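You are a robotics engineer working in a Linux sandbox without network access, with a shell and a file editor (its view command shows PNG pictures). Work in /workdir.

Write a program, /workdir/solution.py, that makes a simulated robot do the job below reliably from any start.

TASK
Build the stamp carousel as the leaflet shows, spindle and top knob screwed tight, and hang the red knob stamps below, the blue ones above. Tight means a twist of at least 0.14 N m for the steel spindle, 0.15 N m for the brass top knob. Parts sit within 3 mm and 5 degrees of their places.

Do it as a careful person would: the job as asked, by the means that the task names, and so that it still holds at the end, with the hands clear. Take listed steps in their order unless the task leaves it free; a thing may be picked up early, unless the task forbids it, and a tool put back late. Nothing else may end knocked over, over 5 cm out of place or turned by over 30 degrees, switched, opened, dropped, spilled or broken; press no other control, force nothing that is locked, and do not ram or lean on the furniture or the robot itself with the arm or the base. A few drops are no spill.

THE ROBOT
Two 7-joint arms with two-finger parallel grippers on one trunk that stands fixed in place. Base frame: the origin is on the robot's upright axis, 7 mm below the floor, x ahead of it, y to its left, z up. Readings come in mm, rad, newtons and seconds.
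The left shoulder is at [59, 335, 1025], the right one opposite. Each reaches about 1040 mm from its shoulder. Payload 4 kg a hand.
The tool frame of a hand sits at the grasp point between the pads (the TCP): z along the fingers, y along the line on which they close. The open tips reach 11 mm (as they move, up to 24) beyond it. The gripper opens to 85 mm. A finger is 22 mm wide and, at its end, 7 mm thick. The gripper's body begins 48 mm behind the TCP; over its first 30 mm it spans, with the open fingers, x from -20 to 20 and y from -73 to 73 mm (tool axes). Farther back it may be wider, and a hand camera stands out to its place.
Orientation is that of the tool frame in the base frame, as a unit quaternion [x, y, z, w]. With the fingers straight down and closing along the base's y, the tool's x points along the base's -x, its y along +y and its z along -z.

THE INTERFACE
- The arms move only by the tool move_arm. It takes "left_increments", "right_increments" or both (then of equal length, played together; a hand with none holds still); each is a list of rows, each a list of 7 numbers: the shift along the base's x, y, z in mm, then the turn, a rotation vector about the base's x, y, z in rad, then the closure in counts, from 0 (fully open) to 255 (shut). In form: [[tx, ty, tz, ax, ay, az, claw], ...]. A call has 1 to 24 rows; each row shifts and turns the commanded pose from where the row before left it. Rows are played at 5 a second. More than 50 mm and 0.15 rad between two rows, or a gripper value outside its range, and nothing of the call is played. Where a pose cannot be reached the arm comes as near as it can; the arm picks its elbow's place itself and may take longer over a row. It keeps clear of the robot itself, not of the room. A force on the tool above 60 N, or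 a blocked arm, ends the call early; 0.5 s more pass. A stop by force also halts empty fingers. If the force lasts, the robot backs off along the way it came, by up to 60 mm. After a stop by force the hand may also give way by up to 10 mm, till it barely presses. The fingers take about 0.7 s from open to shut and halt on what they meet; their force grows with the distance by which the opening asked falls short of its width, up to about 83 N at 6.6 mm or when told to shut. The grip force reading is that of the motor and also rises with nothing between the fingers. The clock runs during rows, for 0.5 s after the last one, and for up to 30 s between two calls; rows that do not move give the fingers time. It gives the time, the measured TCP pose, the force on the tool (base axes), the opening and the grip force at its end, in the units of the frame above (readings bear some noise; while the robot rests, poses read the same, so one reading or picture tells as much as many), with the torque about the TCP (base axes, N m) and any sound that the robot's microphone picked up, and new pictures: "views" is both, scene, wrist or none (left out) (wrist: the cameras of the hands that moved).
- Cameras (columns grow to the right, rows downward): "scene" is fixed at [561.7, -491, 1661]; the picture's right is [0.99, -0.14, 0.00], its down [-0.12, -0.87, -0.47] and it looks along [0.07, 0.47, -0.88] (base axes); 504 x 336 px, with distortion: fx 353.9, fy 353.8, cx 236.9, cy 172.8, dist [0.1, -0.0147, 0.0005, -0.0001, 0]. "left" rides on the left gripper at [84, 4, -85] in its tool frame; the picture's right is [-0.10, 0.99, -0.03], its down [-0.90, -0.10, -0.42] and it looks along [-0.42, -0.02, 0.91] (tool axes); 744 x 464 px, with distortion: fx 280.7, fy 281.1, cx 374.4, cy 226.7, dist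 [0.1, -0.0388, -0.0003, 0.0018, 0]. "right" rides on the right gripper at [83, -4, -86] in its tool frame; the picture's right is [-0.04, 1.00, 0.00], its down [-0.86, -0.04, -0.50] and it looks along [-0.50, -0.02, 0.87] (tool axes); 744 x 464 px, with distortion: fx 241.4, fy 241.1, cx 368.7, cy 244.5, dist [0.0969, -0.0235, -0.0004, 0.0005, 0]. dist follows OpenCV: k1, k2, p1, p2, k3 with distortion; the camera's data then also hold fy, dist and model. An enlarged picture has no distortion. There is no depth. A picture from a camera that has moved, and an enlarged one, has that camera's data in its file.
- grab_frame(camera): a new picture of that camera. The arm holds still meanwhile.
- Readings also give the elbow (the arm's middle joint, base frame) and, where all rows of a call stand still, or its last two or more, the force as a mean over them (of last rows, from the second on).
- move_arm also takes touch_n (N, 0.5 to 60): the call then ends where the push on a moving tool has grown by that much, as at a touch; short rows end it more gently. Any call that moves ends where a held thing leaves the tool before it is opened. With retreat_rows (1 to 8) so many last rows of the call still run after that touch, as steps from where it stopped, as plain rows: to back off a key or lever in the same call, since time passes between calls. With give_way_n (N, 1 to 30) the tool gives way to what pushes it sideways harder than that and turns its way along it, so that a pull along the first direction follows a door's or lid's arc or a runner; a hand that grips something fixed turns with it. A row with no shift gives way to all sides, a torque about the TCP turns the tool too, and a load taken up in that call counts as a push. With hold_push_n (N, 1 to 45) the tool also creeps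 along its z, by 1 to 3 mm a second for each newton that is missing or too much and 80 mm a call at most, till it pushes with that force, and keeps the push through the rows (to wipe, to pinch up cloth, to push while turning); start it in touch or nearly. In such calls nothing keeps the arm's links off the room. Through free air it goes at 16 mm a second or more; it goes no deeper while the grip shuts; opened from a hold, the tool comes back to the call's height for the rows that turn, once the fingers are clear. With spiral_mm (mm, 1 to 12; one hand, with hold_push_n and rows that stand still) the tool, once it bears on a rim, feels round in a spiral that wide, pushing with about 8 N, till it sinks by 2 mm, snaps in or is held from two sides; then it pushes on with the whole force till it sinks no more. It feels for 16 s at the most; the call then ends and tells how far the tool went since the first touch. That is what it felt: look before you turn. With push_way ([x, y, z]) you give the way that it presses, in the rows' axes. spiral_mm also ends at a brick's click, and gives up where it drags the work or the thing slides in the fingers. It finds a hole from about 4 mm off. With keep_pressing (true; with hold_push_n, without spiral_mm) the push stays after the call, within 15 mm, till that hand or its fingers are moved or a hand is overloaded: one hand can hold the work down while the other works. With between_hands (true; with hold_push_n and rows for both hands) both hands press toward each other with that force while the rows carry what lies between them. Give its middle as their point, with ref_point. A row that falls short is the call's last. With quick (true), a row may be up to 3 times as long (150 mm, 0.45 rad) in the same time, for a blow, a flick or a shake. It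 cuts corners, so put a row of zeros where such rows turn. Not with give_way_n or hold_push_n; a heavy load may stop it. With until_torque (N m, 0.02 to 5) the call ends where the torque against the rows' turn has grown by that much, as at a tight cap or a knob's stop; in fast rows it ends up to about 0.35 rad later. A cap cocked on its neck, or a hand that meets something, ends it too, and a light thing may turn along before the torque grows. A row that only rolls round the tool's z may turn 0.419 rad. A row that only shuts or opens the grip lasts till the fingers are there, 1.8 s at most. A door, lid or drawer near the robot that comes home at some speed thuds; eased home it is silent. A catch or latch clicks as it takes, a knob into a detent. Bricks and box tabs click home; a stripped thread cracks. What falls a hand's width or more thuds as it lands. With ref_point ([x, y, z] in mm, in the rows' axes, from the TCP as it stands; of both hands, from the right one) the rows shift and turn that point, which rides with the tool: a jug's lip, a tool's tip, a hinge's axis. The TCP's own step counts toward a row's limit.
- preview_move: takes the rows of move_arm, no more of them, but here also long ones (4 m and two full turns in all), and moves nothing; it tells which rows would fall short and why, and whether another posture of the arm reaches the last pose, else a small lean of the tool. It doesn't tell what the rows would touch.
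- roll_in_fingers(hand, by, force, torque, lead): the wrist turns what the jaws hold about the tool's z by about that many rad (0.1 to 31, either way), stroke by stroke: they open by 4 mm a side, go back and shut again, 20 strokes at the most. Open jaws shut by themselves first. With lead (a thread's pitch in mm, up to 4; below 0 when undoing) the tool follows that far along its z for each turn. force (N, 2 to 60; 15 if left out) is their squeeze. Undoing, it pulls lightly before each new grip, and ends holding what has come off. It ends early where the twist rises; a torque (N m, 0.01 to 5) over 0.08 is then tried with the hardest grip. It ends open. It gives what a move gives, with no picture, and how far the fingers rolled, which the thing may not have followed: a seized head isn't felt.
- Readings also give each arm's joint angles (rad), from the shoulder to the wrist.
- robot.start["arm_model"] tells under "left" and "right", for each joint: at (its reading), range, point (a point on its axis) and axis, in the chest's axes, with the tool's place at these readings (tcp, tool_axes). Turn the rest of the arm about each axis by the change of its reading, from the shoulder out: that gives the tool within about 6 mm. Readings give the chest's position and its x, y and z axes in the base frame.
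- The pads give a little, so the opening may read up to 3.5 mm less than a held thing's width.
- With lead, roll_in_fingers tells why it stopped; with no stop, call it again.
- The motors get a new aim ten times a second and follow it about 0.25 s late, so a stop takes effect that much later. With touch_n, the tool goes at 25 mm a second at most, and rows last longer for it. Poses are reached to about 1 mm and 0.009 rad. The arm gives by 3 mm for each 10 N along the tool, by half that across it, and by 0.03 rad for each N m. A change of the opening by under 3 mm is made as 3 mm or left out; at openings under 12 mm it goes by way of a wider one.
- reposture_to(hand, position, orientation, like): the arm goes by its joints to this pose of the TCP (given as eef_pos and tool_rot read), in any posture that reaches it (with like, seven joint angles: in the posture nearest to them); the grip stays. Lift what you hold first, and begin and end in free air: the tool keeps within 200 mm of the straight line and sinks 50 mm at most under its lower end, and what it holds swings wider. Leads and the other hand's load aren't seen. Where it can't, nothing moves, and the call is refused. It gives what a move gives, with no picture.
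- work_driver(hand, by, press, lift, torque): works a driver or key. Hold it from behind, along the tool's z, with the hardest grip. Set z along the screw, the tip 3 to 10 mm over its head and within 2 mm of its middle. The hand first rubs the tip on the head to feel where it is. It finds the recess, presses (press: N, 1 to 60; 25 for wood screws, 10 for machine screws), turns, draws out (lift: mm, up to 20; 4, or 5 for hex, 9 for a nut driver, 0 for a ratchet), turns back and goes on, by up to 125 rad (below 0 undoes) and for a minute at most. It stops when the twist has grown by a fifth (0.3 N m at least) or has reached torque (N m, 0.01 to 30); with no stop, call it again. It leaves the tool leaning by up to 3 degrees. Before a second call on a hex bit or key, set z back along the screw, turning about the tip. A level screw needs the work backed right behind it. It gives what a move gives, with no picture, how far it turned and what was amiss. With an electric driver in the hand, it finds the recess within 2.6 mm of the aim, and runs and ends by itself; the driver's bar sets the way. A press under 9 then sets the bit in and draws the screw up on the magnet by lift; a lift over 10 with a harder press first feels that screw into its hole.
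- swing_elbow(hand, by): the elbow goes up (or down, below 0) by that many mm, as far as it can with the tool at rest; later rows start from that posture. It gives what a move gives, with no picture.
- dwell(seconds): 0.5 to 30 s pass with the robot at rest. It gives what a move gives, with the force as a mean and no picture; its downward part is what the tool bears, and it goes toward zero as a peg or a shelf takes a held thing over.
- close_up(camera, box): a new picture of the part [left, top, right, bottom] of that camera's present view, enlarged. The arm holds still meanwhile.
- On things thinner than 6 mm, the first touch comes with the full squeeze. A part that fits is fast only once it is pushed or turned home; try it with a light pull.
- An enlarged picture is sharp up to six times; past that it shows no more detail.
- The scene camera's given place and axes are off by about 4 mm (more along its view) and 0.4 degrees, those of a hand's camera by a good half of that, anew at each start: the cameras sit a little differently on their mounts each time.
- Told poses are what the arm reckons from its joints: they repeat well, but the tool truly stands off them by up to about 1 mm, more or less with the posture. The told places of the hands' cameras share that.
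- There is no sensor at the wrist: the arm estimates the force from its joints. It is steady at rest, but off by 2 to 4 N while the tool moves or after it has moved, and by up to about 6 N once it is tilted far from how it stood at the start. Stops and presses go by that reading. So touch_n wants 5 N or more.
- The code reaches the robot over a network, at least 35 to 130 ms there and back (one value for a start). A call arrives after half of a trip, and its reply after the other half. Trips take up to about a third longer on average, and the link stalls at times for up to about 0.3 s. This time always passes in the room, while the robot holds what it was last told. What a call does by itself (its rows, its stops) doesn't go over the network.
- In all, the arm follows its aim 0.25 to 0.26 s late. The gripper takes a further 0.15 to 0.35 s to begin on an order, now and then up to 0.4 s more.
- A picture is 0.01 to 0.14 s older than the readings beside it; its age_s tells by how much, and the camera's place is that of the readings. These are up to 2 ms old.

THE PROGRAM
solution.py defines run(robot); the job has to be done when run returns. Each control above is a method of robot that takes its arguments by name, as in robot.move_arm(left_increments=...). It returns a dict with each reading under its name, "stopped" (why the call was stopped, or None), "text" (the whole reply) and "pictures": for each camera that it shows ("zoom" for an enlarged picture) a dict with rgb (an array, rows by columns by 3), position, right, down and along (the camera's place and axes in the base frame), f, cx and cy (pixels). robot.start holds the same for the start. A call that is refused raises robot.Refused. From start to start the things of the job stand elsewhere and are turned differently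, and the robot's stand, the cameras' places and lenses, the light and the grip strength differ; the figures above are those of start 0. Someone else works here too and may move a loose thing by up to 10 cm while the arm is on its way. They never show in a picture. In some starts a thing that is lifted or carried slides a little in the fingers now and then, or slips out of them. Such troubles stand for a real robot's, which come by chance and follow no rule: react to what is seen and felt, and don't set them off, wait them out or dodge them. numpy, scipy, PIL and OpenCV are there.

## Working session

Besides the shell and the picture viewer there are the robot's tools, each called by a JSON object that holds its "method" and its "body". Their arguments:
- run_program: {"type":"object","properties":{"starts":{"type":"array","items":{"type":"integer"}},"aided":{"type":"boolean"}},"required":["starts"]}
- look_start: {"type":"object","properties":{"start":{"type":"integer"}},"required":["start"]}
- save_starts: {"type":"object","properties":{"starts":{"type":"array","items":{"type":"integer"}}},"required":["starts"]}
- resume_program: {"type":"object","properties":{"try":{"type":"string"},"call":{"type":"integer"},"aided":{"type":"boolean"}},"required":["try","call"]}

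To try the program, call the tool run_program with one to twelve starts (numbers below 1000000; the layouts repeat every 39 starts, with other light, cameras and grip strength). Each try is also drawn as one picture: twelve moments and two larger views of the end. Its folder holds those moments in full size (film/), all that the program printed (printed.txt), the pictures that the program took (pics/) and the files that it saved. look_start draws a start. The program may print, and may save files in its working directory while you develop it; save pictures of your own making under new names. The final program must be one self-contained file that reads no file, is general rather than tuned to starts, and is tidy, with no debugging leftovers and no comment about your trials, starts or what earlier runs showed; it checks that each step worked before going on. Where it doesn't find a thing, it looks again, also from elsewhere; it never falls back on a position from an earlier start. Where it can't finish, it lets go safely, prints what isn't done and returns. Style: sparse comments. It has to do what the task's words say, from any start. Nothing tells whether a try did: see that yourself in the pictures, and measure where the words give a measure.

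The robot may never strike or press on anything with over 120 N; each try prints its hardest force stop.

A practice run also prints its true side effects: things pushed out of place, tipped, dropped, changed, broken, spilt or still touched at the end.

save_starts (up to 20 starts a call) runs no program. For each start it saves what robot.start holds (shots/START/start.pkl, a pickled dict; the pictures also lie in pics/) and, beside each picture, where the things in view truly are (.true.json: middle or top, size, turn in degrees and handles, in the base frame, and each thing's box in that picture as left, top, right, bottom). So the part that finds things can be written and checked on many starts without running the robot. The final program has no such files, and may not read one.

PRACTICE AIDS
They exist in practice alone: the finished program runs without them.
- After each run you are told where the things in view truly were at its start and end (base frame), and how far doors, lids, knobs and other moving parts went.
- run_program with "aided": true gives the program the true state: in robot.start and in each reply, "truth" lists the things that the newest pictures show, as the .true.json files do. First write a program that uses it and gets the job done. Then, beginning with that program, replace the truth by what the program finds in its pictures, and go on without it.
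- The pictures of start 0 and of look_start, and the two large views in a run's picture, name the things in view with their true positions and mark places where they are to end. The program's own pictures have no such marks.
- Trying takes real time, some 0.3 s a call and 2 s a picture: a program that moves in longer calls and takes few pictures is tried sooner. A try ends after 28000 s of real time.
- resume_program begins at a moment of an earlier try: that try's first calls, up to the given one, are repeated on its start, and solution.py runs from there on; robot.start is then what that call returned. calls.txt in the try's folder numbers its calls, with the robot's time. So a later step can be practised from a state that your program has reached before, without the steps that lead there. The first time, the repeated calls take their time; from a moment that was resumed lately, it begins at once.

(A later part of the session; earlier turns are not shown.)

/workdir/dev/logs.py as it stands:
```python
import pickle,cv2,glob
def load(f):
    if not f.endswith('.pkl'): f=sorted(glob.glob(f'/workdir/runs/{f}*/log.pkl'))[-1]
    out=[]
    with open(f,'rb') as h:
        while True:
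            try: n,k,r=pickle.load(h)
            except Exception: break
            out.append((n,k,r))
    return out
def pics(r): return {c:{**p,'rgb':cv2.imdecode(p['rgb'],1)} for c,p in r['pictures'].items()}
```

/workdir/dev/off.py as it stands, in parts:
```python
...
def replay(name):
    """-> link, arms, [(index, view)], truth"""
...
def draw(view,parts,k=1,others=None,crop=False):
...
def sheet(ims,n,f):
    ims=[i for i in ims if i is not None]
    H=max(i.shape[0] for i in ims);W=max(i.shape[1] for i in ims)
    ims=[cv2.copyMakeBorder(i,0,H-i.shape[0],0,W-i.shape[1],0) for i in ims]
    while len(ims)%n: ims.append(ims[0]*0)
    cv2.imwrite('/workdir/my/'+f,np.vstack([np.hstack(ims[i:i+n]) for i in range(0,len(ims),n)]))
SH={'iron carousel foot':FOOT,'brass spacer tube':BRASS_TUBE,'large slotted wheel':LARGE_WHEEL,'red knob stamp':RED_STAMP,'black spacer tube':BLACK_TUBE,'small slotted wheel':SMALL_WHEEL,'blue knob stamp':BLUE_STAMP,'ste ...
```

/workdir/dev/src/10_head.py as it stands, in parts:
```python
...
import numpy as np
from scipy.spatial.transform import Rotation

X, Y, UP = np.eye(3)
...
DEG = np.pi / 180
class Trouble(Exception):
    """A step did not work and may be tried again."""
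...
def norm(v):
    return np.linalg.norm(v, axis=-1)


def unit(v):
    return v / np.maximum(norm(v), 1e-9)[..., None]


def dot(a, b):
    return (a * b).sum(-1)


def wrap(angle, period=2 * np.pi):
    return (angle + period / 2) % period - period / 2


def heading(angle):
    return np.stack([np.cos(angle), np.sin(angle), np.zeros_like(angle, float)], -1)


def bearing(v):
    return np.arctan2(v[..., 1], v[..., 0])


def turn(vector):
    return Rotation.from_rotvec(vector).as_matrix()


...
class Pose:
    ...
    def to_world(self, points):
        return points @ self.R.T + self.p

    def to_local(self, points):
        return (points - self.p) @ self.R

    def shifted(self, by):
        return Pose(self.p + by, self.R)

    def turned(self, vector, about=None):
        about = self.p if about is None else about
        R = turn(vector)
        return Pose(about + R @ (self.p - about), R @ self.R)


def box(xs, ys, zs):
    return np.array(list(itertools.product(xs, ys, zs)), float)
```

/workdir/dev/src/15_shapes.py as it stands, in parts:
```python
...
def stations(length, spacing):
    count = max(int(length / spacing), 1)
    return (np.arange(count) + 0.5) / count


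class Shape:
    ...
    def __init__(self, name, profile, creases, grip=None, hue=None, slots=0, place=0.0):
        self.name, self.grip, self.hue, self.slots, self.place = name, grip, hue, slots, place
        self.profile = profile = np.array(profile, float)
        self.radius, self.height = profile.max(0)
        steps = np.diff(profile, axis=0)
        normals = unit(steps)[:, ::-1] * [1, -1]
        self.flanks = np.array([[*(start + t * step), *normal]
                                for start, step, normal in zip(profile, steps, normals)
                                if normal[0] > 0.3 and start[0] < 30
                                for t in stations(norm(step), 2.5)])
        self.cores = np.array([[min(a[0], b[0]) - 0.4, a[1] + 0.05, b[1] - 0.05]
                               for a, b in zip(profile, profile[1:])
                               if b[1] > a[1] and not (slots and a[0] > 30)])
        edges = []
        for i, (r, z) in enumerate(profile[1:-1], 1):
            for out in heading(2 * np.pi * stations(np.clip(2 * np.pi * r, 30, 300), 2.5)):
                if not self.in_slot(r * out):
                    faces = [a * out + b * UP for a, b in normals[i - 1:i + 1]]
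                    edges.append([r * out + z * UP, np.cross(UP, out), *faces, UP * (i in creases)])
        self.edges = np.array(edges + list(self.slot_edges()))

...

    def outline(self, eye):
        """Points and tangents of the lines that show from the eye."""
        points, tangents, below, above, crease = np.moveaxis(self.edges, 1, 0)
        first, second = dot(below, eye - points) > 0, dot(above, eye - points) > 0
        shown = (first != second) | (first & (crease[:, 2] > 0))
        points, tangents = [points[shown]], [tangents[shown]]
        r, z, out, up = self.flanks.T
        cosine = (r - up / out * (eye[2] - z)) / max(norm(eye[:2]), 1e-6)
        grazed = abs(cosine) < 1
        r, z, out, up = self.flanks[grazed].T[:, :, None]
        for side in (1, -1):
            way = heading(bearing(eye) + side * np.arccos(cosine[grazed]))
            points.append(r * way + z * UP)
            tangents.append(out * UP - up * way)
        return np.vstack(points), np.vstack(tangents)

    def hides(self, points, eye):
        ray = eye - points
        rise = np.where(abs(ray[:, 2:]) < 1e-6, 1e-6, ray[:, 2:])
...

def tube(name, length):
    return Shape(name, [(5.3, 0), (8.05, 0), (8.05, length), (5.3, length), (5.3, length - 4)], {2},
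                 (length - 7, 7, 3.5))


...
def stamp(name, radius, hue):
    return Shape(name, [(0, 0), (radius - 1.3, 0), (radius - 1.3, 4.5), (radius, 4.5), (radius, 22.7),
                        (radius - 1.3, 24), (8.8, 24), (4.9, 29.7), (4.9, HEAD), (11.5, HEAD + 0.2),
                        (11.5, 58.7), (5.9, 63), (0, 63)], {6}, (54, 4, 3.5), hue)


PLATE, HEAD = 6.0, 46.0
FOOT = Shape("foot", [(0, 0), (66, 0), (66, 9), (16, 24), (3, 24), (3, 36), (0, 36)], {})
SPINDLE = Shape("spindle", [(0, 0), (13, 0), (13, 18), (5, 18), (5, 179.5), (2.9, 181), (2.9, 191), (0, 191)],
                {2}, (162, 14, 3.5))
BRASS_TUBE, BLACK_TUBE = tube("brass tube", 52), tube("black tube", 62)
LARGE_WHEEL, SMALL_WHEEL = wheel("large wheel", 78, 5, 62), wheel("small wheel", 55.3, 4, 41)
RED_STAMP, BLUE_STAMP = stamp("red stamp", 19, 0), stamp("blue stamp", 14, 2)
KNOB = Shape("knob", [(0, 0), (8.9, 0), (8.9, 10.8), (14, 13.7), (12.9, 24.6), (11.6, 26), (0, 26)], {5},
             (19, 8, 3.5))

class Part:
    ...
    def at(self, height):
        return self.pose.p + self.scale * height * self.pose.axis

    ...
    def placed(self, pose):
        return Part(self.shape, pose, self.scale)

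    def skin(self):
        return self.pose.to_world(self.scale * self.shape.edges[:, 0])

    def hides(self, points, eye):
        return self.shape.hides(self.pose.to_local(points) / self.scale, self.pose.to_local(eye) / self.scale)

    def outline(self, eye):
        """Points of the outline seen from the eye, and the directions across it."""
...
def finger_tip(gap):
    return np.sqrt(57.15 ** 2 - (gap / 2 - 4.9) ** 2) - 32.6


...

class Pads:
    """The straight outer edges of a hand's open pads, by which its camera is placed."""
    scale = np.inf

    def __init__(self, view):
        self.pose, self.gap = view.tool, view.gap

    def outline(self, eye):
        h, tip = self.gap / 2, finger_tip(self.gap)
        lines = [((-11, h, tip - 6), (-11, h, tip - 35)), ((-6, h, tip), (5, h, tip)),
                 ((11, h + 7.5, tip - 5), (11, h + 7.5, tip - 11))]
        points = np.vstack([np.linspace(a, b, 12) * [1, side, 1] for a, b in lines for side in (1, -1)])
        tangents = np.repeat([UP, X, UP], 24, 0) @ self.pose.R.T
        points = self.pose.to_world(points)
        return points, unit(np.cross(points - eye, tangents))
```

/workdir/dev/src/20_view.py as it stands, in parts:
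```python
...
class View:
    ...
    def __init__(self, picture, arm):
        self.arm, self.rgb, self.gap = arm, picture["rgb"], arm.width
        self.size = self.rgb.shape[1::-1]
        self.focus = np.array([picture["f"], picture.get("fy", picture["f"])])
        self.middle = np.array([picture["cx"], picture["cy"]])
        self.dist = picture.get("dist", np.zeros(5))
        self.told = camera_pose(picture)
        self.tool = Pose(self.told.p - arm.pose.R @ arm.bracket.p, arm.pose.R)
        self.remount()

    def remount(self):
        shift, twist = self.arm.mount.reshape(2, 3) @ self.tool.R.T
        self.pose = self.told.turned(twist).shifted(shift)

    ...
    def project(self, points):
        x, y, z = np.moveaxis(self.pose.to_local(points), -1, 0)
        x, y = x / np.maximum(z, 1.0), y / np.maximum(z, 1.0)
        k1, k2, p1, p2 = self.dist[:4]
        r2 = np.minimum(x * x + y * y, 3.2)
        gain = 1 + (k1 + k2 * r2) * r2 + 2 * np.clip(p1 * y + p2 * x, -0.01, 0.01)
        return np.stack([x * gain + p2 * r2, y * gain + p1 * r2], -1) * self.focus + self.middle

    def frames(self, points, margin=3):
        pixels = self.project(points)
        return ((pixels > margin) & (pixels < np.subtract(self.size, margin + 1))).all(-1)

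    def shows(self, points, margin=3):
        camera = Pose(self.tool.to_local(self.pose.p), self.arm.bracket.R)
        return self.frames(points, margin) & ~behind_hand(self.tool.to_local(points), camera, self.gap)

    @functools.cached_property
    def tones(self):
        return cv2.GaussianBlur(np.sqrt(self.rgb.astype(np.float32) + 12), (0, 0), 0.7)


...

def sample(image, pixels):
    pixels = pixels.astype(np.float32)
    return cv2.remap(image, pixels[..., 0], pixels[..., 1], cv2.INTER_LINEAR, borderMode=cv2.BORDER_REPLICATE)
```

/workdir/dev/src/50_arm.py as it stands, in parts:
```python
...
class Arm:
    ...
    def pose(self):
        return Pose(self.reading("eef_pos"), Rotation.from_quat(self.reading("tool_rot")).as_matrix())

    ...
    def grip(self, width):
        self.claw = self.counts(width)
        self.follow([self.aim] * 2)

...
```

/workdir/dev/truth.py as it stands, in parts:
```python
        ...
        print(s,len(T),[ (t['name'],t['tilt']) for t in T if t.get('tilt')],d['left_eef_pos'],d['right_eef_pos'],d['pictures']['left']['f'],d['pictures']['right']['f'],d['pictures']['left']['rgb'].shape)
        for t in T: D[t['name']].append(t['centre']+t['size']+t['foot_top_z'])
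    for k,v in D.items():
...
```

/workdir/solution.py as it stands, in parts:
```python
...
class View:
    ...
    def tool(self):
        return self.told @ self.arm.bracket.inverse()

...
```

View /workdir/my/b.png

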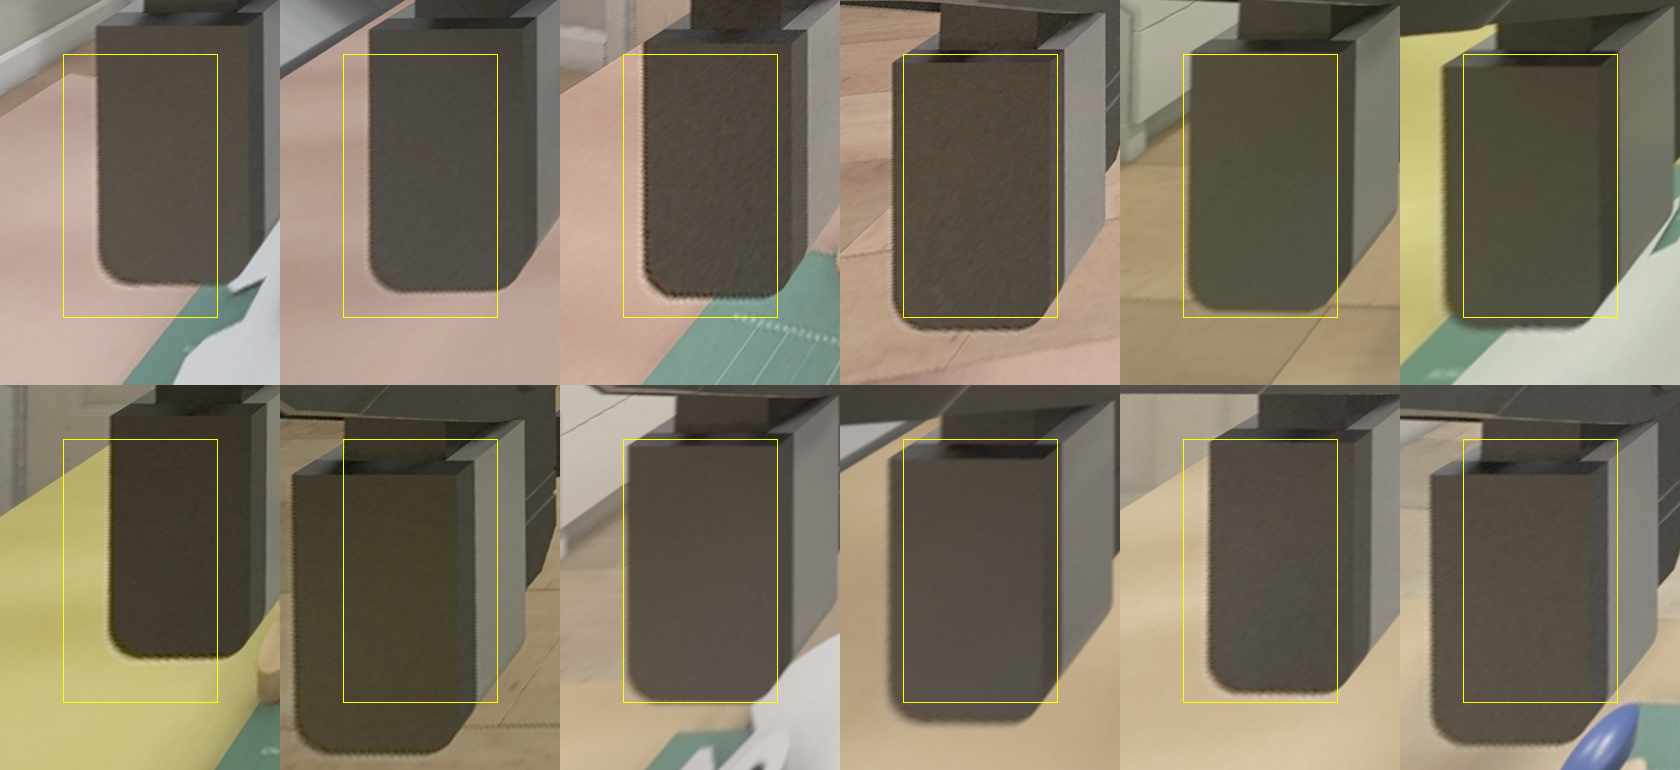

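```bash
cd /workdir && python3 - <<'E'
f='/workdir/dev/src/15_shapes.py'
s=open(f).read()
s=s[:s.index('class Pads')]+'''class Pads:
    """The straight edges of a hand's open pads, by which its camera is placed."""

    def __init__(self, view):
        self.pose, self.gap = view.tool, view.gap

    def seen(self, view, others):
        h, tip = self.gap / 2, finger_tip(self.gap)
        lines = [((-11, h, tip - 7), (-11, h, tip - 33)), ((-5, h, tip), (4, h, tip)),
                 ((11, h + 7.5, tip - 7), (11, h + 7.5, tip - 30))]
        points = np.vstack([np.linspace(a, b, 16) * [1, side, 1] for a, b in lines for side in (1, -1)])
        tangents = np.repeat([UP, X, UP], 32, 0) @ self.pose.R.T
        points = self.pose.to_world(points)
        return points, unit(np.cross(points - view.pose.p, tangents))


'''
s=s.replace('''    def outline(self, eye):
        """Points of the outline seen from the eye, and the directions across it."""
        local = self.pose.to_local(eye) / self.scale
        points, tangents = self.shape.outline(local)
        across = np.cross(unit(points - local), tangents)
        keep = (norm(across) > 0.15) & ~self.shape.hides(points, local)
        return self.pose.to_world(self.scale * points[keep]), unit(across[keep]) @ self.pose.R.T
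''','''    def outline(self, eye):
        """Points of the outline seen from the eye, and the directions across it."""
        local = self.pose.to_local(eye) / self.scale
        points, tangents = self.shape.outline(local)
        across = np.cross(unit(points - local), tangents)
        keep = (norm(across) > 0.15) & ~self.shape.hides(points, local)
        return self.pose.to_world(self.scale * points[keep]), unit(across[keep]) @ self.pose.R.T

    def seen(self, view, others):
        points, across = self.outline(view.pose.p)
        keep = view.shows(points)
        way = unit(self.middle - view.pose.p)
        for other in others:
            apart = norm(np.cross(other.middle - self.middle, way))
            if other is not self and apart < self.shape.span + other.shape.span:
                keep &= ~other.hides(points, view.pose.p)
        return points[keep], across[keep]
''').replace('''        self.radius, self.height = profile.max(0)
''','''        self.radius, self.height = profile.max(0)
        self.span = np.hypot(self.radius, self.height / 2)
''')
open(f,'w').write(s)
f='/workdir/dev/src/20_view.py'
s=open(f).read()
s=s.replace('''    @functools.cached_property
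    def tones(self):
        return cv2.GaussianBlur(np.sqrt(self.rgb.astype(np.float32) + 12), (0, 0), 0.7)
''','''    def normals(self, points, across):
        """The picture's directions across an outline, and how many pixels a millimetre makes there."""
        pixels = self.project(points)
        along = unit(self.project(points + np.cross(across, unit(points - self.pose.p))) - pixels)
        normals = along[:, ::-1] * [1, -1]
        return normals, abs(dot(self.project(points + across) - pixels, normals))

    @functools.cached_property
    def slopes(self):
        return slopes(self.rgb)

    @functools.cached_property
    def cues(self):
        """Coarse maps for searching: edges in eight directions, then red, green and blue."""
        shrink = min(1.0, 300 / self.focus[0])
        rgb = cv2.resize(self.rgb, None, fx=shrink, fy=shrink, interpolation=cv2.INTER_AREA)
        dx, dy = slopes(cv2.medianBlur(rgb, 3))
        maps = [firmness(contrast(dx, dy, way)) for way in heading(np.arange(8) * np.pi / 8).astype(np.float32)]
        maps = [cv2.GaussianBlur(image, (0, 0), 0.8) for image in maps]
        colours = cv2.split(cv2.GaussianBlur(rgb, (0, 0), 1).astype(np.float32))
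        for i, (weak, strong) in enumerate([(0.35, 0.55), (0.0, 0.1), (0.12, 0.3)]):
            excess = (colours[i] - np.maximum(colours[i - 1], colours[i - 2])) / (colours[i] + 10)
            maps.append(np.clip((excess - weak) / (strong - weak), 0, 1))
        return np.array(maps), shrink
''').replace('''def sample(''','''def slopes(rgb):
    tones = cv2.GaussianBlur(np.sqrt(rgb.astype(np.float32) + 12), (0, 0), 0.7)
    return [cv2.Sobel(tones, cv2.CV_32F, dx, 1 - dx, scale=1 / 8) for dx in (1, 0)]


def contrast(dx, dy, normal):
    c, s = normal[..., :1], normal[..., 1:2]
    return np.maximum(norm(dx * c + dy * s) - norm(dy * c - dx * s), 0)


def firmness(strength):
    return strength ** 2 / (strength ** 2 + 0.3 ** 2)


def sample(''').replace('''        self.remount()

    def remount(self):
        shift, twist = self.arm.mount.reshape(2, 3) @ self.tool.R.T
''','''        self.error = np.zeros(6)
        self.remount()

    def remount(self):
        shift, twist = (self.arm.mount + self.error).reshape(2, 3) @ self.tool.R.T
''')
open(f,'w').write(s)
E
cat > dev/src/30_fit.py <<'E'
# ---------------------------------------------------------------- fitting outlines

SIZE = "the common size of all parts"


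def spread(shift, twist, axes=np.eye(3)):
    """How far a pose may be off, as a matrix that scales six unit errors."""
    return np.kron(np.eye(2), axes) * np.r_[np.ones(3) * shift, np.ones(3) * twist]


class Trace:
    """The contrast across a body's outline in one view, up to reach mm from it."""

    def __init__(self, body, view, reach, others):
        self.body, self.view = body, view
        self.points, self.across = body.seen(view, others)
        if len(self.points):
            normals, zoom = view.normals(self.points, self.across)
            self.grain = 1 / np.median(zoom)
            self.reach, self.step = max(reach, 2.5 * self.grain), 0.6 * self.grain
            self.half = int(self.reach / self.step) + 1
            self.offsets = self.step * np.arange(-self.half, self.half + 1)
            pixels = view.project(self.points[:, None] + self.offsets[:, None] * self.across[:, None])
            self.strength = contrast(*(sample(image, pixels) for image in view.slopes), normals[:, None])

    def lever(self, thing):
        """How a small move of the thing shifts each point across the outline."""
        if thing is self.body:
            return np.hstack([self.across, np.cross(self.points - thing.middle, self.across)])
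        if thing is self.view or thing is self.view.arm:
            axes = self.view.tool.R
            return -np.hstack([self.across @ axes, np.cross(self.points - self.view.pose.p, self.across) @ axes])
        if thing is SIZE and isinstance(self.body, Part):
            return dot(self.across, self.points - self.body.pose.p)[:, None]
        return np.zeros((len(self.points), 1 if thing is SIZE else 6))

    def votes(self, shifts):
        index = np.clip(np.rint(shifts / self.step).astype(int) + self.half + 1, 0, 2 * self.half + 2)
        table = gaussian_filter1d(firmness(self.strength / 2), self.reach / self.step / 12, axis=1)
        return np.take_along_axis(np.pad(table, ((0, 0), (1, 1))), index, 1).sum(0)

    def matches(self):
        """For each point the offset of the likeliest edge and the trust in it."""
        before, here, after = self.strength[:, :-2], self.strength[:, 1:-1], self.strength[:, 2:]
        peak = (here > before) & (here >= after)
        offsets = self.offsets[1:-1] + peak * self.step * (after - before) / (4 * here - 2 * before - 2 * after + 1e-9)
        near = peak * np.exp(-2.5 * (offsets / self.reach) ** 2)
        best = np.arange(len(here)), (near * here / (here + 1.0)).argmax(1)
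        return offsets[best], (near * firmness(here))[best]


def nudge(thing, by, bodies):
    if thing is SIZE:
        for part in bodies:
            if isinstance(part, Part):
                part.scale *= 1 + by[0]
    elif isinstance(thing, Part):
        thing.pose = thing.pose.turned(by[3:], thing.middle).shifted(by[:3])
    elif isinstance(thing, View):
        thing.error = thing.error + by
    else:
        thing.mount = thing.mount + by


def fit(pairs, slack, reaches=(3, 2, 1.2, 0.8, 0.8), others=(), jump=None):
    """Moves the things in slack until the outlines of the (body, view) pairs lie on the pictures' edges.

    The thing named as jump is first tried at many places, to get past nearer wrong edges.
    """
    bodies = list(dict.fromkeys(body for body, _ in pairs))
    moved = {thing: np.zeros(len(scales)) for thing, scales in slack.items()}

    def trace(reach):
        for _, view in pairs:
            view.remount()
        return [t for t in (Trace(*pair, reach, others) for pair in pairs) if len(t.points)]

    def move(thing, by):
        moved[thing] += by
        nudge(thing, slack[thing] @ by, bodies)

    if jump is not None:
        tries = np.random.default_rng(0).normal(size=(6, 3000)) * np.linspace(0, 1.5, 3000) ** 0.5
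        votes = sum(t.votes(t.lever(jump) @ slack[jump] @ tries) for t in trace(2 * reaches[0]))
        move(jump, tries[:, np.argmax(votes * (1 - 0.008 * dot(tries.T, tries.T)))])
    for reach in reaches:
        traces = trace(reach)
        if not traces:
            break
        levers = np.vstack([np.hstack([t.lever(thing) @ slack[thing] for thing in slack]) for t in traces])
        offsets, trust = np.hstack([t.matches() for t in traces])
        noise = np.hstack([np.full(len(t.points), np.hypot(0.5 * t.grain, 0.2)) for t in traces])
        prior, step = np.hstack(list(moved.values())), np.zeros(levers.shape[1])
        for tolerance in (reach + noise, reach / 3 + noise, noise, noise):
            weights = trust / (2 * noise) ** 2 / (1 + ((offsets - levers @ step) / tolerance) ** 2)
            weighted = levers.T * weights
            step = np.linalg.solve(weighted @ levers + np.eye(len(step)), weighted @ offsets - prior)
        for thing, by in zip(slack, np.split(step, np.cumsum([len(scales) for scales in slack.values()]))):
            move(thing, by)
    traces = trace(1.2)
    for body in bodies:
        trust = np.hstack([[0.0] * 5] + [t.matches()[1] for t in traces if t.body is body])
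        body.quality, body.evidence = trust.mean(), len(trust) - 5


def settle(part, views, slack, others=(), reach=3.0):
    fit([(part, view) for view in views], {part: slack}, (reach, reach / 2, 1.0, 0.8), others, jump=part)
    return part


def likeness(part, views, shifts):
    """How well the views bear out the part at each of the shifts."""
    total, weight = np.zeros(len(shifts)), 0.0
    for view in views:
        if not view.frames(np.array([part.pose.p, part.top]), -10).any():
            continue
        points, across = part.outline(view.pose.p)
        some = np.linspace(0, len(points) - 1, 56).astype(int)
        points, across = points[some], across[some]
        layers = np.rint(bearing(view.normals(points, across)[0]) * 8 / np.pi).astype(int) % 8
        if part.shape.hue is not None:
            head = part.at(53) + 7 * heading(np.arange(16.0)) @ view.pose.R.T
            points, layers = np.vstack([points, head]), np.r_[layers, [8 + part.shape.hue] * len(head)]
        shown = view.shows(points)
        maps, shrink = view.cues
        pixels = ((view.project(points[shown] + shifts[:, None]) + 0.5) * shrink).astype(int)
        inside = np.clip(pixels, 0, np.subtract(maps.shape[:0:-1], 1))
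        found = maps[layers[shown], inside[..., 1], inside[..., 0]] * (pixels == inside).all(-1)
        total += found.sum(1) / len(points)
        weight += shown.mean()
    return total / (weight + 0.4)


E
sed -i 's/^from scipy.spatial/from scipy.ndimage import gaussian_filter1d\nfrom scipy.spatial/' dev/src/10_head.py
cat > /tmp/t.py <<'E'
exec(open('/workdir/dev/off.py').read())
for n in (12,14,17,19,24,39):
    link,arms,V,T=replay(f'009_start{n}')
    s=[t['size'][2] for t in T if 'spindle' in t['name']][0]/191
    TT=[t for t in T if t['name'] in SH and t['tilt']<2]
    parts=[Part(SH[t['name']],Pose([*t['centre'][:2],t['foot_top_z'][0]],turn(UP*t['yaw']*DEG)),s) for t in TT]
    t0=time.time()
    pads=[(Pads(v),v) for v in V if v.zoom]; W=[v for v in V if not v.zoom]
    for a in arms.values():
        for pr in [p for p in pads if p[1].arm is a]:
            a.mount=np.zeros(6); fit([pr],{a:spread(2,0)},jump=a); print(n,a.side,a.mount[:3],round(pr[0].quality,2),end=' | ')
        print()
    P0=[p.pose.p.copy() for p in parts]
    sl={**{p:spread(3,[.01,.01,.05]) for p in parts},**{a:spread(1,.005) for a in arms.values()},**{v:spread(.4,.0007) for v in W},SIZE:np.array([[.02]])}
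    fit(pads+[(p,v) for p in parts for v in W],sl,(6,4,3,2,1.5),parts)
    print('  t %.1f'%(time.time()-t0),'scale',round(s,3),round(parts[0].scale,3),[np.r_[a.mount[:3],a.mount[3:]*1000] for a in arms.values()])
    print('  verr',np.std([v.error for v in W],0)*[1,1,1,1e3,1e3,1e3])
    print('  ',' '.join('%s%s q%.2f'%(p.shape.name[:5],np.round(p.pose.p-q,1),p.quality) for p,q in zip(parts,P0)))
E
python3 /tmp/t.py
```

```text
12 left [ 1.75 -0.53 -0.28] 0.75 | 12 left [ 1.67 -0.53 -0.93] 0.77 | 
12 right [ 1.58 -3.19 -0.66] 0.8 | 12 right [ 1.81 -3.43 -0.25] 0.79 | 
  t 2.2 scale 0.927 0.925 [array([ 1.59, -1.05, -0.66, -6.  ,  1.5 ,  1.82]), array([ 1.32, -3.9 , -0.44, -3.96, -1.64, -2.59])]
  verr [0.18 0.18 0.18 0.26 0.2  0.24]
   foot[0.9 0.6 2.3] q0.87 brass[0.7 1.8 1.4] q0.72 large[ 0.7  1.5 -0.5] q0.80 red s[0.7 0.8 0.3] q0.72 red s[ 0.9 -0.1 -0.7] q0.71 red s[ 1.   0.2 -0.5] q0.74 red s[ 1.   0.6 -1.5] q0.71 red s[ 0.5  0.3 -0.4] q0.76 black[0.9 1.1 0.5] q0.73 small[-0.2  0.9 -0. ] q0.78 blue [ 0.9  0.8 -0. ] q0.70 blue [ 0.8  0.9 -0.5] q0.66 blue [ 0.1  0.4 -0.3] q0.70 spind[0.6 1.7 0.5] q0.62 knob[-0.2  0.2  0.8] q0.68
14 left [1.44 0.21 1.24] 0.78 | 14 left [1.26 0.01 1.05] 0.78 | 
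14 right [ 0.55 -1.96 -0.  ] 0.77 | 14 right [ 0.67 -2.22  0.35] 0.76 | 
  t 2.0 scale 0.937 0.934 [array([ 0.68,  0.03,  1.06,  0.25,  1.2 , -2.11]), array([ 0.59, -2.89,  0.48, -2.87, -4.59, -6.68])]
  verr [0.28 0.14 0.18 0.31 0.43 0.33]
   foot[0.2 0.1 3.1] q0.75 brass[0.6 0.9 1.9] q0.80 large[ 0.3  0.6 -0.1] q0.77 red s[ 0.2 -0.2  0.8] q0.75 red s[-0.5 -0.   0.4] q0.69 red s[0.7 0.8 0.4] q0.72 red s[0.4 0.3 1.2] q0.72 red s[0.7 0.1 1. ] q0.71 small[0.3 0.2 0.3] q0.72 blue [-0.1  1.   1.2] q0.67 blue [-0.1 -0.2  0.9] q0.68 blue [0.1 1.  1.2] q0.68 blue [ 0.1 -0.2  0.8] q0.68 spind[0.  0.6 1.5] q0.70 knob[ 0.8 -0.2  1.9] q0.68
17 left [-2.97 -0.25  4.09] 0.8 | 17 left [ 0.22  2.59 -1.45] 0.78 | 
17 right [ 0.68 -1.06  0.33] 0.81 | 17 right [ 0.78 -1.    0.6 ] 0.79 | 
  t 2.0 scale 0.979 0.979 [array([ 0.07,  2.29,  1.23,  5.5 , -9.35,  0.06]), array([ 0.67, -1.14,  0.39, -0.95, -0.63, -0.56])]
  verr [0.66 0.33 0.5  0.29 0.62 0.66]
   foot[0.6 1.3 3. ] q0.64 brass[1.3 0.9 1.9] q0.61 large[ 0.8  0.8 -0.1] q0.72 red s[ 0.4  0.2 -1. ] q0.63 red s[ 1.3  1.5 -0.2] q0.51 red s[ 0.9  0.8 -0.7] q0.66 red s[ 0.   0.2 -1.3] q0.56 black[0.6 1.  2. ] q0.57 small[ 0.1  0.7 -0.1] q0.68 blue [0.6 1.5 0.5] q0.51 blue [0.2 1.2 0.1] q0.56 blue [0.6 1.8 0.2] q0.55 blue [ 1.2  1.7 -0.4] q0.55 spind[0.4 0.9 1.4] q0.58
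19 left [-0.26  1.99  4.87] 0.71 | 19 left [0.05 1.61 4.95] 0.75 | 
19 right [2.91 1.78 0.94] 0.79 | 19 right [2.74 1.83 1.02] 0.78 | 
  t 1.6 scale 0.963 0.962 [array([-0.38,  1.89,  5.15, -0.24,  0.51,  0.9 ]), array([ 2.8 ,  1.1 ,  1.2 , -4.89, -3.53, -2.64])]
  verr [0.17 0.22 0.19 0.24 0.24 0.25]
   foot[0.5 0.1 2.2] q0.82 brass[ 0.5 -0.2  0.6] q0.74 red s[0.8 0.3 0.1] q0.73 red s[ 1.  -0.7  0.3] q0.74 red s[1.3 0.1 0.5] q0.77 red s[ 0.9 -0.1  0.2] q0.73 black[0.8 0.  1.1] q0.71 small[ 0.7 -0.2 -1. ] q0.73 blue [ 0.6 -0.4  0.1] q0.69 blue [ 1.1 -0.5  0.5] q0.71 blue [ 0.7 -0.4 -0.5] q0.67 spind[ 0.6 -0.5  0.7] q0.69 knob[0.5 0.2 0.5] q0.61
24 left [ 2.12 -0.67 -1.41] 0.77 | 24 left [ 2.24 -0.93 -1.42] 0.77 | 
24 right [ 1.98 -1.71 -2.53] 0.8 | 24 right [ 1.6  -1.55 -2.7 ] 0.78 | 
  t 2.1 scale 0.927 0.926 [array([ 1.36, -0.51, -1.47,  1.81,  1.63,  0.95]), array([ 1.83, -1.68, -2.82, -3.49,  1.34,  3.87])]
  verr [0.14 0.15 0.15 0.17 0.21 0.3 ]
   foot[0.8 0.6 2.1] q0.79 brass[ 0.3 -0.1  1.7] q0.74 large[ 0.7  0.5 -0.6] q0.78 red s[ 0.3 -0.5 -0. ] q0.74 red s[0.5 0.2 0.4] q0.73 red s[ 0.5 -0.8  0.3] q0.76 red s[ 0.8 -0.1  0.3] q0.74 red s[ 0.7 -0.2  0.1] q0.77 black[0.9 0.1 2.1] q0.63 small[ 1.3  0.2 -0.6] q0.75 blue [ 0.6 -0.9 -0.1] q0.69 blue [ 0.1 -0.2 -0.1] q0.67 blue [ 0.9 -0.3  0.4] q0.73 spind[0.8 0.2 0.8] q0.66 knob[1.2 1.1 0.7] q0.74
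39 left [-0.25 -0.24 -0.86] 0.78 | 39 left [-0.16 -0.3  -0.81] 0.76 | 
39 right [ 0.06 -2.47  2.1 ] 0.79 | 39 right [ 0.14 -2.84  1.97] 0.8 | 
  t 2.0 scale 0.921 0.922 [array([-0.84, -0.28, -0.7 , -0.07, -2.18, -0.17]), array([-0.5 , -3.19,  1.9 , -1.14,  3.58, -5.89])]
  verr [0.29 0.19 0.26 0.29 0.47 0.4 ]
   foot[-0.3  0.8  2. ] q0.76 brass[0.  0.6 1.3] q0.78 large[-1.2 -0.2 -1.3] q0.76 red s[-0.7 -0.7  0.7] q0.71 red s[-0.3 -0.   0.1] q0.74 red s[0.1 0.8 0.2] q0.75 red s[-0.   0.2  0.3] q0.72 black[-0.5  0.9 -0.1] q0.82 small[-0.3  0.  -0.1] q0.75 blue [ 0.3  0.8 -0.1] q0.73 blue [-0.2 -0.1  0.5] q0.67 blue [ 0.3 -0.1 -0.9] q0.72 blue [-0.6  0.  -0. ] q0.67 spind[-0.3  0.9  0.1] q0.67 knob[-0.   0.2  0.4] q0.71
```

```bash
cd /workdir && python3 - <<'E'
f='/workdir/dev/src/20_view.py'
s=open(f).read()
i=s.index('        colours = cv2.split'); j=s.index('        return np.array(maps), shrink')
s=s[:i]+'''        r, g, b = cv2.split(cv2.GaussianBlur(rgb, (0, 0), 1).astype(np.float32) + 8)
        for value, weak, strong in [(1 - g / r, 0.35, 0.55), (1 - r / g, 0.08, 0.2), (1 - g / b, 0.12, 0.3),
                                    (1 - b / g, 0.3, 0.5), (np.maximum(r, g) + 4 * abs(g - b), 120, 70)]:
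            maps.append(np.clip((value - weak) / (strong - weak), 0, 1))
'''+s[j:]
s=s.replace('then red, green and blue.','then the hues.')
open(f,'w').write(s)
f='/workdir/dev/src/15_shapes.py'
s=open(f).read()
s=s.replace('PLATE, HEAD = 6.0, 46.0','RED, GREEN, BLUE, GOLD, BLACK = range(8, 13)\nPLATE, HEAD = 6.0, 46.0').replace('19, 0), stamp("blue stamp", 14, 2)','19, RED), stamp("blue stamp", 14, BLUE)')
s=s.replace('def tube(name, length)','def tube(name, length, hue)').replace('(length - 7, 7, 3.5))','(length - 7, 7, 3.5), hue)').replace('52), tube("black tube", 62)','52, GOLD), tube("black tube", 62, BLACK)').replace('(19, 8, 3.5))','(19, 8, 3.5), GOLD)')
open(f,'w').write(s)
f='/workdir/dev/src/30_fit.py'
s=open(f).read()
s=s.replace('''        if part.shape.hue is not None:
            head = part.at(53) + 7 * heading(np.arange(16.0)) @ view.pose.R.T
            points, layers = np.vstack([points, head]), np.r_[layers, [8 + part.shape.hue] * len(head)]''','''        if part.shape.hue:
            patch = part.at(part.shape.grip[0]) + 5 * heading(np.arange(18.0)) @ view.pose.R.T
            points, layers = np.vstack([points, patch]), np.r_[layers, [part.shape.hue] * len(patch)]''')
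open(f,'w').write(s)
E
cat > dev/src/40_bench.py <<'E'
# ---------------------------------------------------------------- what lies on the table

KIT = {LARGE_WHEEL: 1, SMALL_WHEEL: 1, RED_STAMP: 5, BLUE_STAMP: 4, SPINDLE: 1, KNOB: 1,
       BLACK_TUBE: 1, BRASS_TUBE: 1}
MAT = 7.7


def square(half, step):
    line = np.arange(-half, half + step / 2, step)
    return box(line, line, [0])


def ground_plan(views, layer, points):
    """A hue's map on the points, one row for each view, NaN where that view does not show them."""
    rows = []
    for view in views:
        maps, shrink = view.cues
        pixels = np.clip(view.project(points) * shrink, 0, np.subtract(maps.shape[:0:-1], 1)).round().astype(int)
        rows.append(np.where(view.shows(points), maps[layer, pixels[:, 1], pixels[:, 0]], np.nan))
    return np.ma.masked_invalid(rows)


def attitudes(shape):
    """The ways in which a part can come to rest other than upright, as turn vectors."""
    ways = [np.arctan(MAT / 1.4 / shape.radius) * heading(np.arange(8) * np.pi / 4), [np.pi * X]]
    if not shape.slots:
        ways.append((72 if shape is KNOB else 90) * DEG * heading(np.arange(24) * np.pi / 12))
    return np.vstack(ways)


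class Bench:
    """The mat and the parts, as last seen."""

    def __init__(self):
        self.parts, self.scale = [], 0.96

    def find_mat(self, views):
        area = box(np.arange(120, 960, 4), np.arange(-640, 640, 4), [0])
        few = area[::23]
        level = min(np.arange(700, 800, 2), key=lambda z: ground_plan(views, GREEN, few + z * UP).var(0).sum())
        green = ground_plan(views, GREEN, area + level * UP).mean(0).filled(0) > 0.5
        green = cv2.morphologyEx(green.reshape(-1, 320).astype(np.uint8), cv2.MORPH_OPEN, np.ones((3, 3)))
        count, labels, stats, _ = cv2.connectedComponentsWithStats(green)
        if count < 2 or stats[1:, -1].max() < 4000:
            raise Trouble("the mat was not found")
        cells = area[labels.ravel() == 1 + stats[1:, -1].argmax(), :2]
        middle, size, angle = cv2.minAreaRect(cells.astype(np.float32))
        yaw = wrap((angle + 90 * (size[0] > size[1])) * DEG, np.pi)
        self.mat, self.half = Pose([*middle, level], turn(yaw * UP)), np.sort(size) / 2

    def off_mat(self, points):
        return (abs(self.mat.to_local(points)[..., :2]) - self.half).max(-1)

    def ground(self, points):
        return self.mat.p[2] - MAT * self.scale * np.clip(0.5 + self.off_mat(points) / 10, 0, 1)

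    def resting(self, shape, spot, attitude):
        part = Part(shape, Pose(spot, turn(attitude)), self.scale)
        low = part.skin()[:, 2].min()
        return part.placed(part.pose.shifted([*(spot - part.middle)[:2], self.ground(spot) - low]))

    def room(self, spots):
        """The distance from spots on the table to the nearest known part."""
        room = np.full(len(spots), 1000.0)
        for part in self.parts:
            for height in stations(part.shape.height, 20) * part.shape.height:
                room = np.minimum(room, norm((spots - part.at(height))[:, :2]) - part.shape.radius * part.scale)
        return room

    def best_near(self, shape, views, spot, attitude, half):
        part = self.resting(shape, spot, attitude)
        shifts = square(half, 2.5)
        shifts[:, 2] = self.ground(spot + shifts) - self.ground(spot)
        scores = likeness(part, views, shifts) * (self.room(spot + shifts) > 4)
        return scores.max(), part.placed(part.pose.shifted(shifts[scores.argmax()]))

    def examine(self, part, views):
        """Fits a part and rates it."""
        settle(part, views, spread(2, [0.05, 0.05, 0]), self.parts, 4)
        if part.shape.slots:
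            turns = [part.placed(part.pose.turned(a * part.pose.axis))
                     for a in np.arange(0, 2 * np.pi / part.shape.slots, 0.04)]
            part = max(turns, key=lambda turned: support(turned, views, self.parts))
        settle(part, views, spread(1.5, 0.03), self.parts)
        return (part.quality + likeness(part, views, np.zeros((1, 3)))[0]) / 2, part

    def identify(self, part, views):
        """The best reading of what stands about where the part is."""
        readings = [self.examine(part, views)]
        if readings[0][0] < 0.62 or readings[0][1].pose.tilt > 4 * DEG:
            guesses = [self.best_near(part.shape, views, part.middle, way, 20) for way in attitudes(part.shape)]
            readings += [self.examine(guess, views) for _, guess in best_first(guesses)[:2]]
        return best_first(readings)[0]

    def search(self, shape, views, count, spots, ways=np.zeros((1, 3))):
        """Adds up to so many parts of a shape that stand on the tiles round the spots."""
        guesses = best_first(self.best_near(shape, views, spot, way, 25) for spot in spots for way in ways)
        tried, readings, found = [], [], []
        for score, guess in guesses:
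            if score < 0.25 or len(tried) > count + 3 or sum(rating > 0.62 for rating, _ in readings) >= count:
                break
            if all(norm(guess.middle - spot) > 20 for spot in tried + [part.middle for _, part in readings]):
                tried.append(guess.middle)
                readings.append(self.identify(guess, views))
                TRACE(shape.name, score, *readings[-1])
        for rating, part in best_first(readings):
            if rating > 0.5 and len(found) < count and self.room(part.middle[None])[0] > 4:
                found.append(part)
                self.parts.append(part)
        return found

    def missing(self, shape):
        return KIT[shape] - sum(part.shape is shape for part in self.parts)

    def tiles(self, margin):
        xs, ys = (np.arange(-half, half + 25, 50) for half in self.half + margin)
        return self.mat.to_world(box(xs, ys, [0]))

    def find_foot(self, views):
        _, foot = best_first(self.best_near(FOOT, views, spot, 0 * UP, 25) for spot in self.tiles(-50))[0]
        slack = {foot: spread(3, 0), SIZE: np.array([[0.03]])}
        fit([(foot, view) for view in views], slack, (8, 5, 3, 2))
        if foot.quality < 0.4:
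            raise Trouble("the foot was not found")
        self.foot, self.scale, self.parts = foot, foot.scale, [foot]

    def take_stock(self, views):
        for shape in KIT:
            if self.missing(shape):
                self.search(shape, views, self.missing(shape), self.tiles(100))
        for shape in KIT:
            if self.missing(shape):
                self.search(shape, views, self.missing(shape), self.tiles(100), attitudes(shape)[8::2])

    def calibrate(self, views, pad_views):
        """Fits parts, size and camera mounts together."""
        slack = {SIZE: np.array([[0.02]]), **{part: spread(3, 0.03) for part in self.parts}}
        for view in views:
            slack.update({view: spread(0.4, 0.0007), view.arm: spread(1, 0.005)})
        pairs = [(Pads(view), view) for view in pad_views] + list(itertools.product(self.parts, views))
        fit(pairs, slack, (4, 3, 2, 1.5), self.parts)
        self.scale = self.foot.scale
        standing = [part for part in self.parts if self.off_mat(part.middle) < -8 and part.pose.tilt < 3 * DEG]
        self.mat.p[2] = np.median([part.pose.p[2] for part in standing])


def best_first(rated):
    return sorted(rated, key=lambda pair: -pair[0])


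def support(part, views, others):
    traces = [Trace(part, view, 2, others) for view in views]
    return sum(t.matches()[1].sum() for t in traces if len(t.points))


E
cat > dev/t_survey.py <<'E'
exec(open('/workdir/dev/off.py').read())
def TRACE(name,score,rating,p):
    d=min([norm(p.middle-t['centre']) for t in T if SH.get(t['name']) is p.shape]+[999])
    LOG.append('%s%s %.2f/%.2f/%.2f%s'%(name[:3]+name.split()[-1][0],'' if d<6 else '[X%.0f]'%d,score,rating,p.quality,' t%.0f'%(p.pose.tilt/DEG) if p.pose.tilt>.05 else ''))
for n in sys.argv[1:]:
    link,arms,V,T=replay(n); LOG=[]
    s=[t['size'][2] for t in T if 'spindle' in t['name']][0]/191
    t0=time.time()
    PV=[v for v in V if v.zoom]; W=[v for v in V if not v.zoom]
    for a in arms.values(): fit([(Pads(v),v) for v in PV if v.arm is a],{a:spread(2,0)},jump=a)
    for v in W: v.remount()
    b=Bench(); b.find_mat(W); z0=b.mat.p[2]; t1=time.time(); b.find_foot(W); s0=b.scale; t2=time.time(); b.take_stock(W); t3=time.time(); b.calibrate(W,PV)
    print(n,'t %.0f %.0f %.0f'%(t1-t0,t2-t1,t3-t2),'z',z0,round(b.mat.p[2],1),[t['foot_top_z'][0] for t in T if 'foot' in t['name']],'s %.3f %.3f %.3f'%(s0,b.scale,s),b.half/b.scale,'missing',[k.name for k in KIT if b.missing(k)])
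    print('   ',', '.join(LOG))
    sheet([draw(v,b.parts) for v in W],4,f'sv_{n}.png')
E
export OMP_NUM_THREADS=1 OPENBLAS_NUM_THREADS=1; python3 dev/t_survey.py 009_start{12,14,17} > /tmp/o1 2>&1 & python3 dev/t_survey.py 009_start{19,24,39} >/tmp/o2 2>&1; wait; cat /tmp/o1 /tmp/o2
```

```text
009_start12 t 7 2 121 z 760.0 756.2 [756.0] s 0.923 0.924 0.927 [157.55 347.97] missing ['large wheel', 'spindle']
    smaw 0.41/0.64/0.65, reds 0.65/0.65/0.61, reds 0.60/0.66/0.64, reds 0.56/0.65/0.63, reds 0.53/0.61/0.59, reds 0.45/0.56/0.53, reds[X173] 0.27/0.34/0.36, reds[X69] 0.26/0.39/0.46 t4, reds[X124] 0.26/0.30/0.33, blus 0.52/0.53/0.51 t4, blus 0.49/0.55/0.54, blus 0.49/0.60/0.59, blus 0.32/0.59/0.58 t93, blus[X225] 0.27/0.33/0.36, blus[X113] 0.26/0.31/0.36 t5, spis 0.43/0.49/0.51, spis[X133] 0.31/0.31/0.32, spis[X161] 0.26/0.30/0.31 t90, spis[X192] 0.26/0.34/0.36 t87, spis[X337] 0.26/0.31/0.28 t86, knok 0.54/0.59/0.59, knok[X281] 0.38/0.37/0.33 t179, blat 0.68/0.72/0.67, brat 0.56/0.60/0.58, brat[X249] 0.30/0.30/0.27 t31, brat[X252] 0.29/0.36/0.34 t91, brat[X199] 0.28/0.38/0.44 t173, brat[X273] 0.27/0.35/0.32 t88, spis 0.36/0.37/0.39 t178, spis[X178] 0.30/0.31/0.31 t179, spis[X131] 0.29/0.30/0.31 t177, spis[X327] 0.28/0.35/0.34 t90, spis[X233] 0.28/0.29/0.30 t24
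009_start14 t 7 1 298 z 764.0 757.9 [756.0] s 0.927 0.931 0.937 [156.48 344.47] missing ['red stamp', 'blue stamp', 'spindle']
    larw 0.41/0.62/0.64, smaw 0.27/0.57/0.60, reds 0.47/0.58/0.57, reds[X9] 0.47/0.44/0.44, reds 0.46/0.51/0.49, reds 0.43/0.52/0.51, reds 0.41/0.52/0.51, blus 0.48/0.54/0.50, blus 0.46/0.54/0.51, blus[X7] 0.42/0.49/0.49, blus 0.37/0.49/0.48, blus[X222] 0.27/0.32/0.38, blus[X307] 0.27/0.34/0.38 t22, blus[X133] 0.25/0.31/0.34 t26, spis 0.39/0.47/0.50, spis[X149] 0.31/0.32/0.33 t177, spis[X238] 0.30/0.31/0.31 t90, spis[X253] 0.27/0.29/0.31 t5, spis[X398] 0.25/0.27/0.27 t23, knok[X11] 0.49/0.63/0.71, blat[X362] 0.33/0.33/0.26 t36, blat[X501] 0.33/0.21/0.14 t90, blat[X589] 0.33/0.38/0.33 t90, blat[X557] 0.32/0.42/0.42 t92, blat[X450] 0.32/0.31/0.24 t90, brat 0.46/0.63/0.65 t179, reds[X19] 0.37/0.24/0.16 t92, reds[X16] 0.34/0.40/0.35 t6, reds[X32] 0.34/0.26/0.18 t90, reds[X8] 0.33/0.33/0.30 t91, reds[X17] 0.33/0.22/0.17 t88, blus[X11] 0.34/0.36/0.33 t23, blus[X9] 0.33/0.40/0.38 t13, blus[X11] 0.31/0.37/0.34 t23, blus[X11] 0.30/0.37/0.34 t23, blus[X14] 0.29/0.35/0.34 t13, blus[X8] 0.28/0.38/0.35 t17, spis 0.32/0.39/0.42 t178, spis[X246] 0.29/0.33/0.33 t86, spis[X130] 0.28/0.33/0.33 t179, spis[X191] 0.26/0.35/0.35 t96, spis[X149] 0.26/0.32/0.32 t177, blat 0.46/0.51/0.50 t94, blat[X52] 0.42/0.42/0.41 t176, blat[X393] 0.41/0.36/0.25 t87, blat[X414] 0.39/0.30/0.21 t90, blat[X557] 0.39/0.42/0.42 t92
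009_start17 t 6 1 68 z 742.0 740.2 [739.0] s 0.964 0.961 0.979 [161.13 353.35] missing ['large wheel', 'small wheel']
    smaw[X8] 0.28/0.38/0.38, reds 0.63/0.63/0.63, reds 0.61/0.66/0.65, reds 0.58/0.56/0.52 t4, reds 0.56/0.57/0.56, reds 0.47/0.63/0.62 t16, reds[X61] 0.27/0.32/0.37 t4, blus 0.57/0.55/0.51, blus 0.53/0.52/0.49, blus 0.52/0.54/0.50 t3, blus 0.52/0.56/0.54, blus[X196] 0.26/0.30/0.34, blus[X281] 0.26/0.33/0.40 t5, spis 0.49/0.54/0.56, spis[X164] 0.27/0.32/0.33 t177, spis[X57] 0.25/0.24/0.23, spis[X148] 0.25/0.31/0.33 t81, knok[X438] 0.41/0.39/0.33 t177, knok 0.38/0.52/0.52 t179, blat 0.58/0.64/0.63 t179, brat 0.61/0.60/0.56 t180, brat[X177] 0.27/0.36/0.43 t177, brat[X238] 0.26/0.53/0.63, brat[X289] 0.26/0.30/0.35 t36, brat[X115] 0.25/0.34/0.42 t4
009_start19 t 7 1 201 z 752.0 743.9 [743.0] s 0.957 0.962 0.963 [157.05 344.  ] missing ['red stamp', 'knob']
    larw 0.43/0.63/0.61 t6, smaw 0.36/0.62/0.60, reds 0.60/0.65/0.61, reds 0.59/0.64/0.61, reds 0.54/0.61/0.58, reds 0.44/0.59/0.57, reds[X8] 0.34/0.48/0.48 t20, reds[X73] 0.28/0.30/0.33, reds[X168] 0.27/0.30/0.34 t5, reds[X146] 0.26/0.34/0.38 t5, reds[X120] 0.26/0.31/0.33 t10, blus 0.54/0.58/0.54, blus[X6] 0.52/0.55/0.52, blus[X11] 0.51/0.50/0.48, blus[X318] 0.28/0.33/0.35 t20, blus[X187] 0.27/0.27/0.26 t24, blus 0.25/0.53/0.52 t92, blus[X145] 0.25/0.38/0.44 t23, spis 0.46/0.55/0.57, spis[X162] 0.28/0.35/0.35 t91, spis[X200] 0.27/0.27/0.26 t24, spis[X301] 0.26/0.29/0.30 t22, spis[X290] 0.26/0.31/0.30 t92, knok[X8] 0.45/0.49/0.47 t19, knok[X93] 0.33/0.41/0.35 t178, knok[X393] 0.27/0.32/0.36 t73, blat 0.59/0.63/0.57, brat 0.47/0.65/0.63 t178, reds[X22] 0.35/0.25/0.16 t90, reds[X23] 0.33/0.24/0.15 t88, reds[X20] 0.33/0.26/0.23 t87, reds[X25] 0.33/0.25/0.17 t93, reds[X17] 0.31/0.26/0.22 t89, knok[X13] 0.45/0.47/0.46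 t23, knok[X97] 0.35/0.32/0.27 t73, knok[X392] 0.29/0.32/0.36 t176, knok[X112] 0.28/0.32/0.37 t25, knok[X95] 0.27/0.29/0.23 t73
009_start24 t 7 2 49 z 748.0 742.6 [742.0] s 0.923 0.925 0.927 [156.2  344.75] missing []
    larw 0.33/0.68/0.70, smaw 0.27/0.64/0.65, reds 0.68/0.73/0.73, reds 0.67/0.73/0.72, reds 0.65/0.69/0.66, reds 0.62/0.70/0.70, reds 0.62/0.72/0.70, blus 0.60/0.68/0.69, blus 0.58/0.66/0.65, blus 0.53/0.64/0.65, blus[X425] 0.35/0.38/0.38 t4, blus 0.35/0.70/0.71 t94, spis 0.47/0.55/0.57, spis[X105] 0.36/0.35/0.33, spis[X221] 0.27/0.40/0.40 t93, knok 0.64/0.69/0.65 t5, blat 0.61/0.63/0.59, brat 0.57/0.66/0.67
009_start39 t 7 1 61 z 760.0 754.5 [754.0] s 0.924 0.920 0.921 [157.38 346.32] missing ['large wheel']
    smaw 0.26/0.60/0.61, reds 0.58/0.61/0.60, reds 0.58/0.66/0.66, reds 0.53/0.67/0.68, reds 0.53/0.65/0.65, reds 0.46/0.57/0.56 t14, reds[X329] 0.29/0.35/0.38 t17, reds[X278] 0.28/0.37/0.42 t8, reds[X124] 0.27/0.43/0.49 t4, blus 0.59/0.59/0.57, blus 0.53/0.60/0.57, blus 0.50/0.64/0.63, blus 0.48/0.60/0.58, blus[X114] 0.32/0.33/0.34 t18, blus[X97] 0.27/0.36/0.43 t6, spis 0.39/0.55/0.60, spis[X220] 0.30/0.30/0.29, spis[X153] 0.29/0.29/0.27 t4, spis[X197] 0.29/0.35/0.37 t23, spis[X163] 0.29/0.30/0.33, knok 0.63/0.63/0.57 t16, blat 0.61/0.74/0.69, brat 0.56/0.69/0.71
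```

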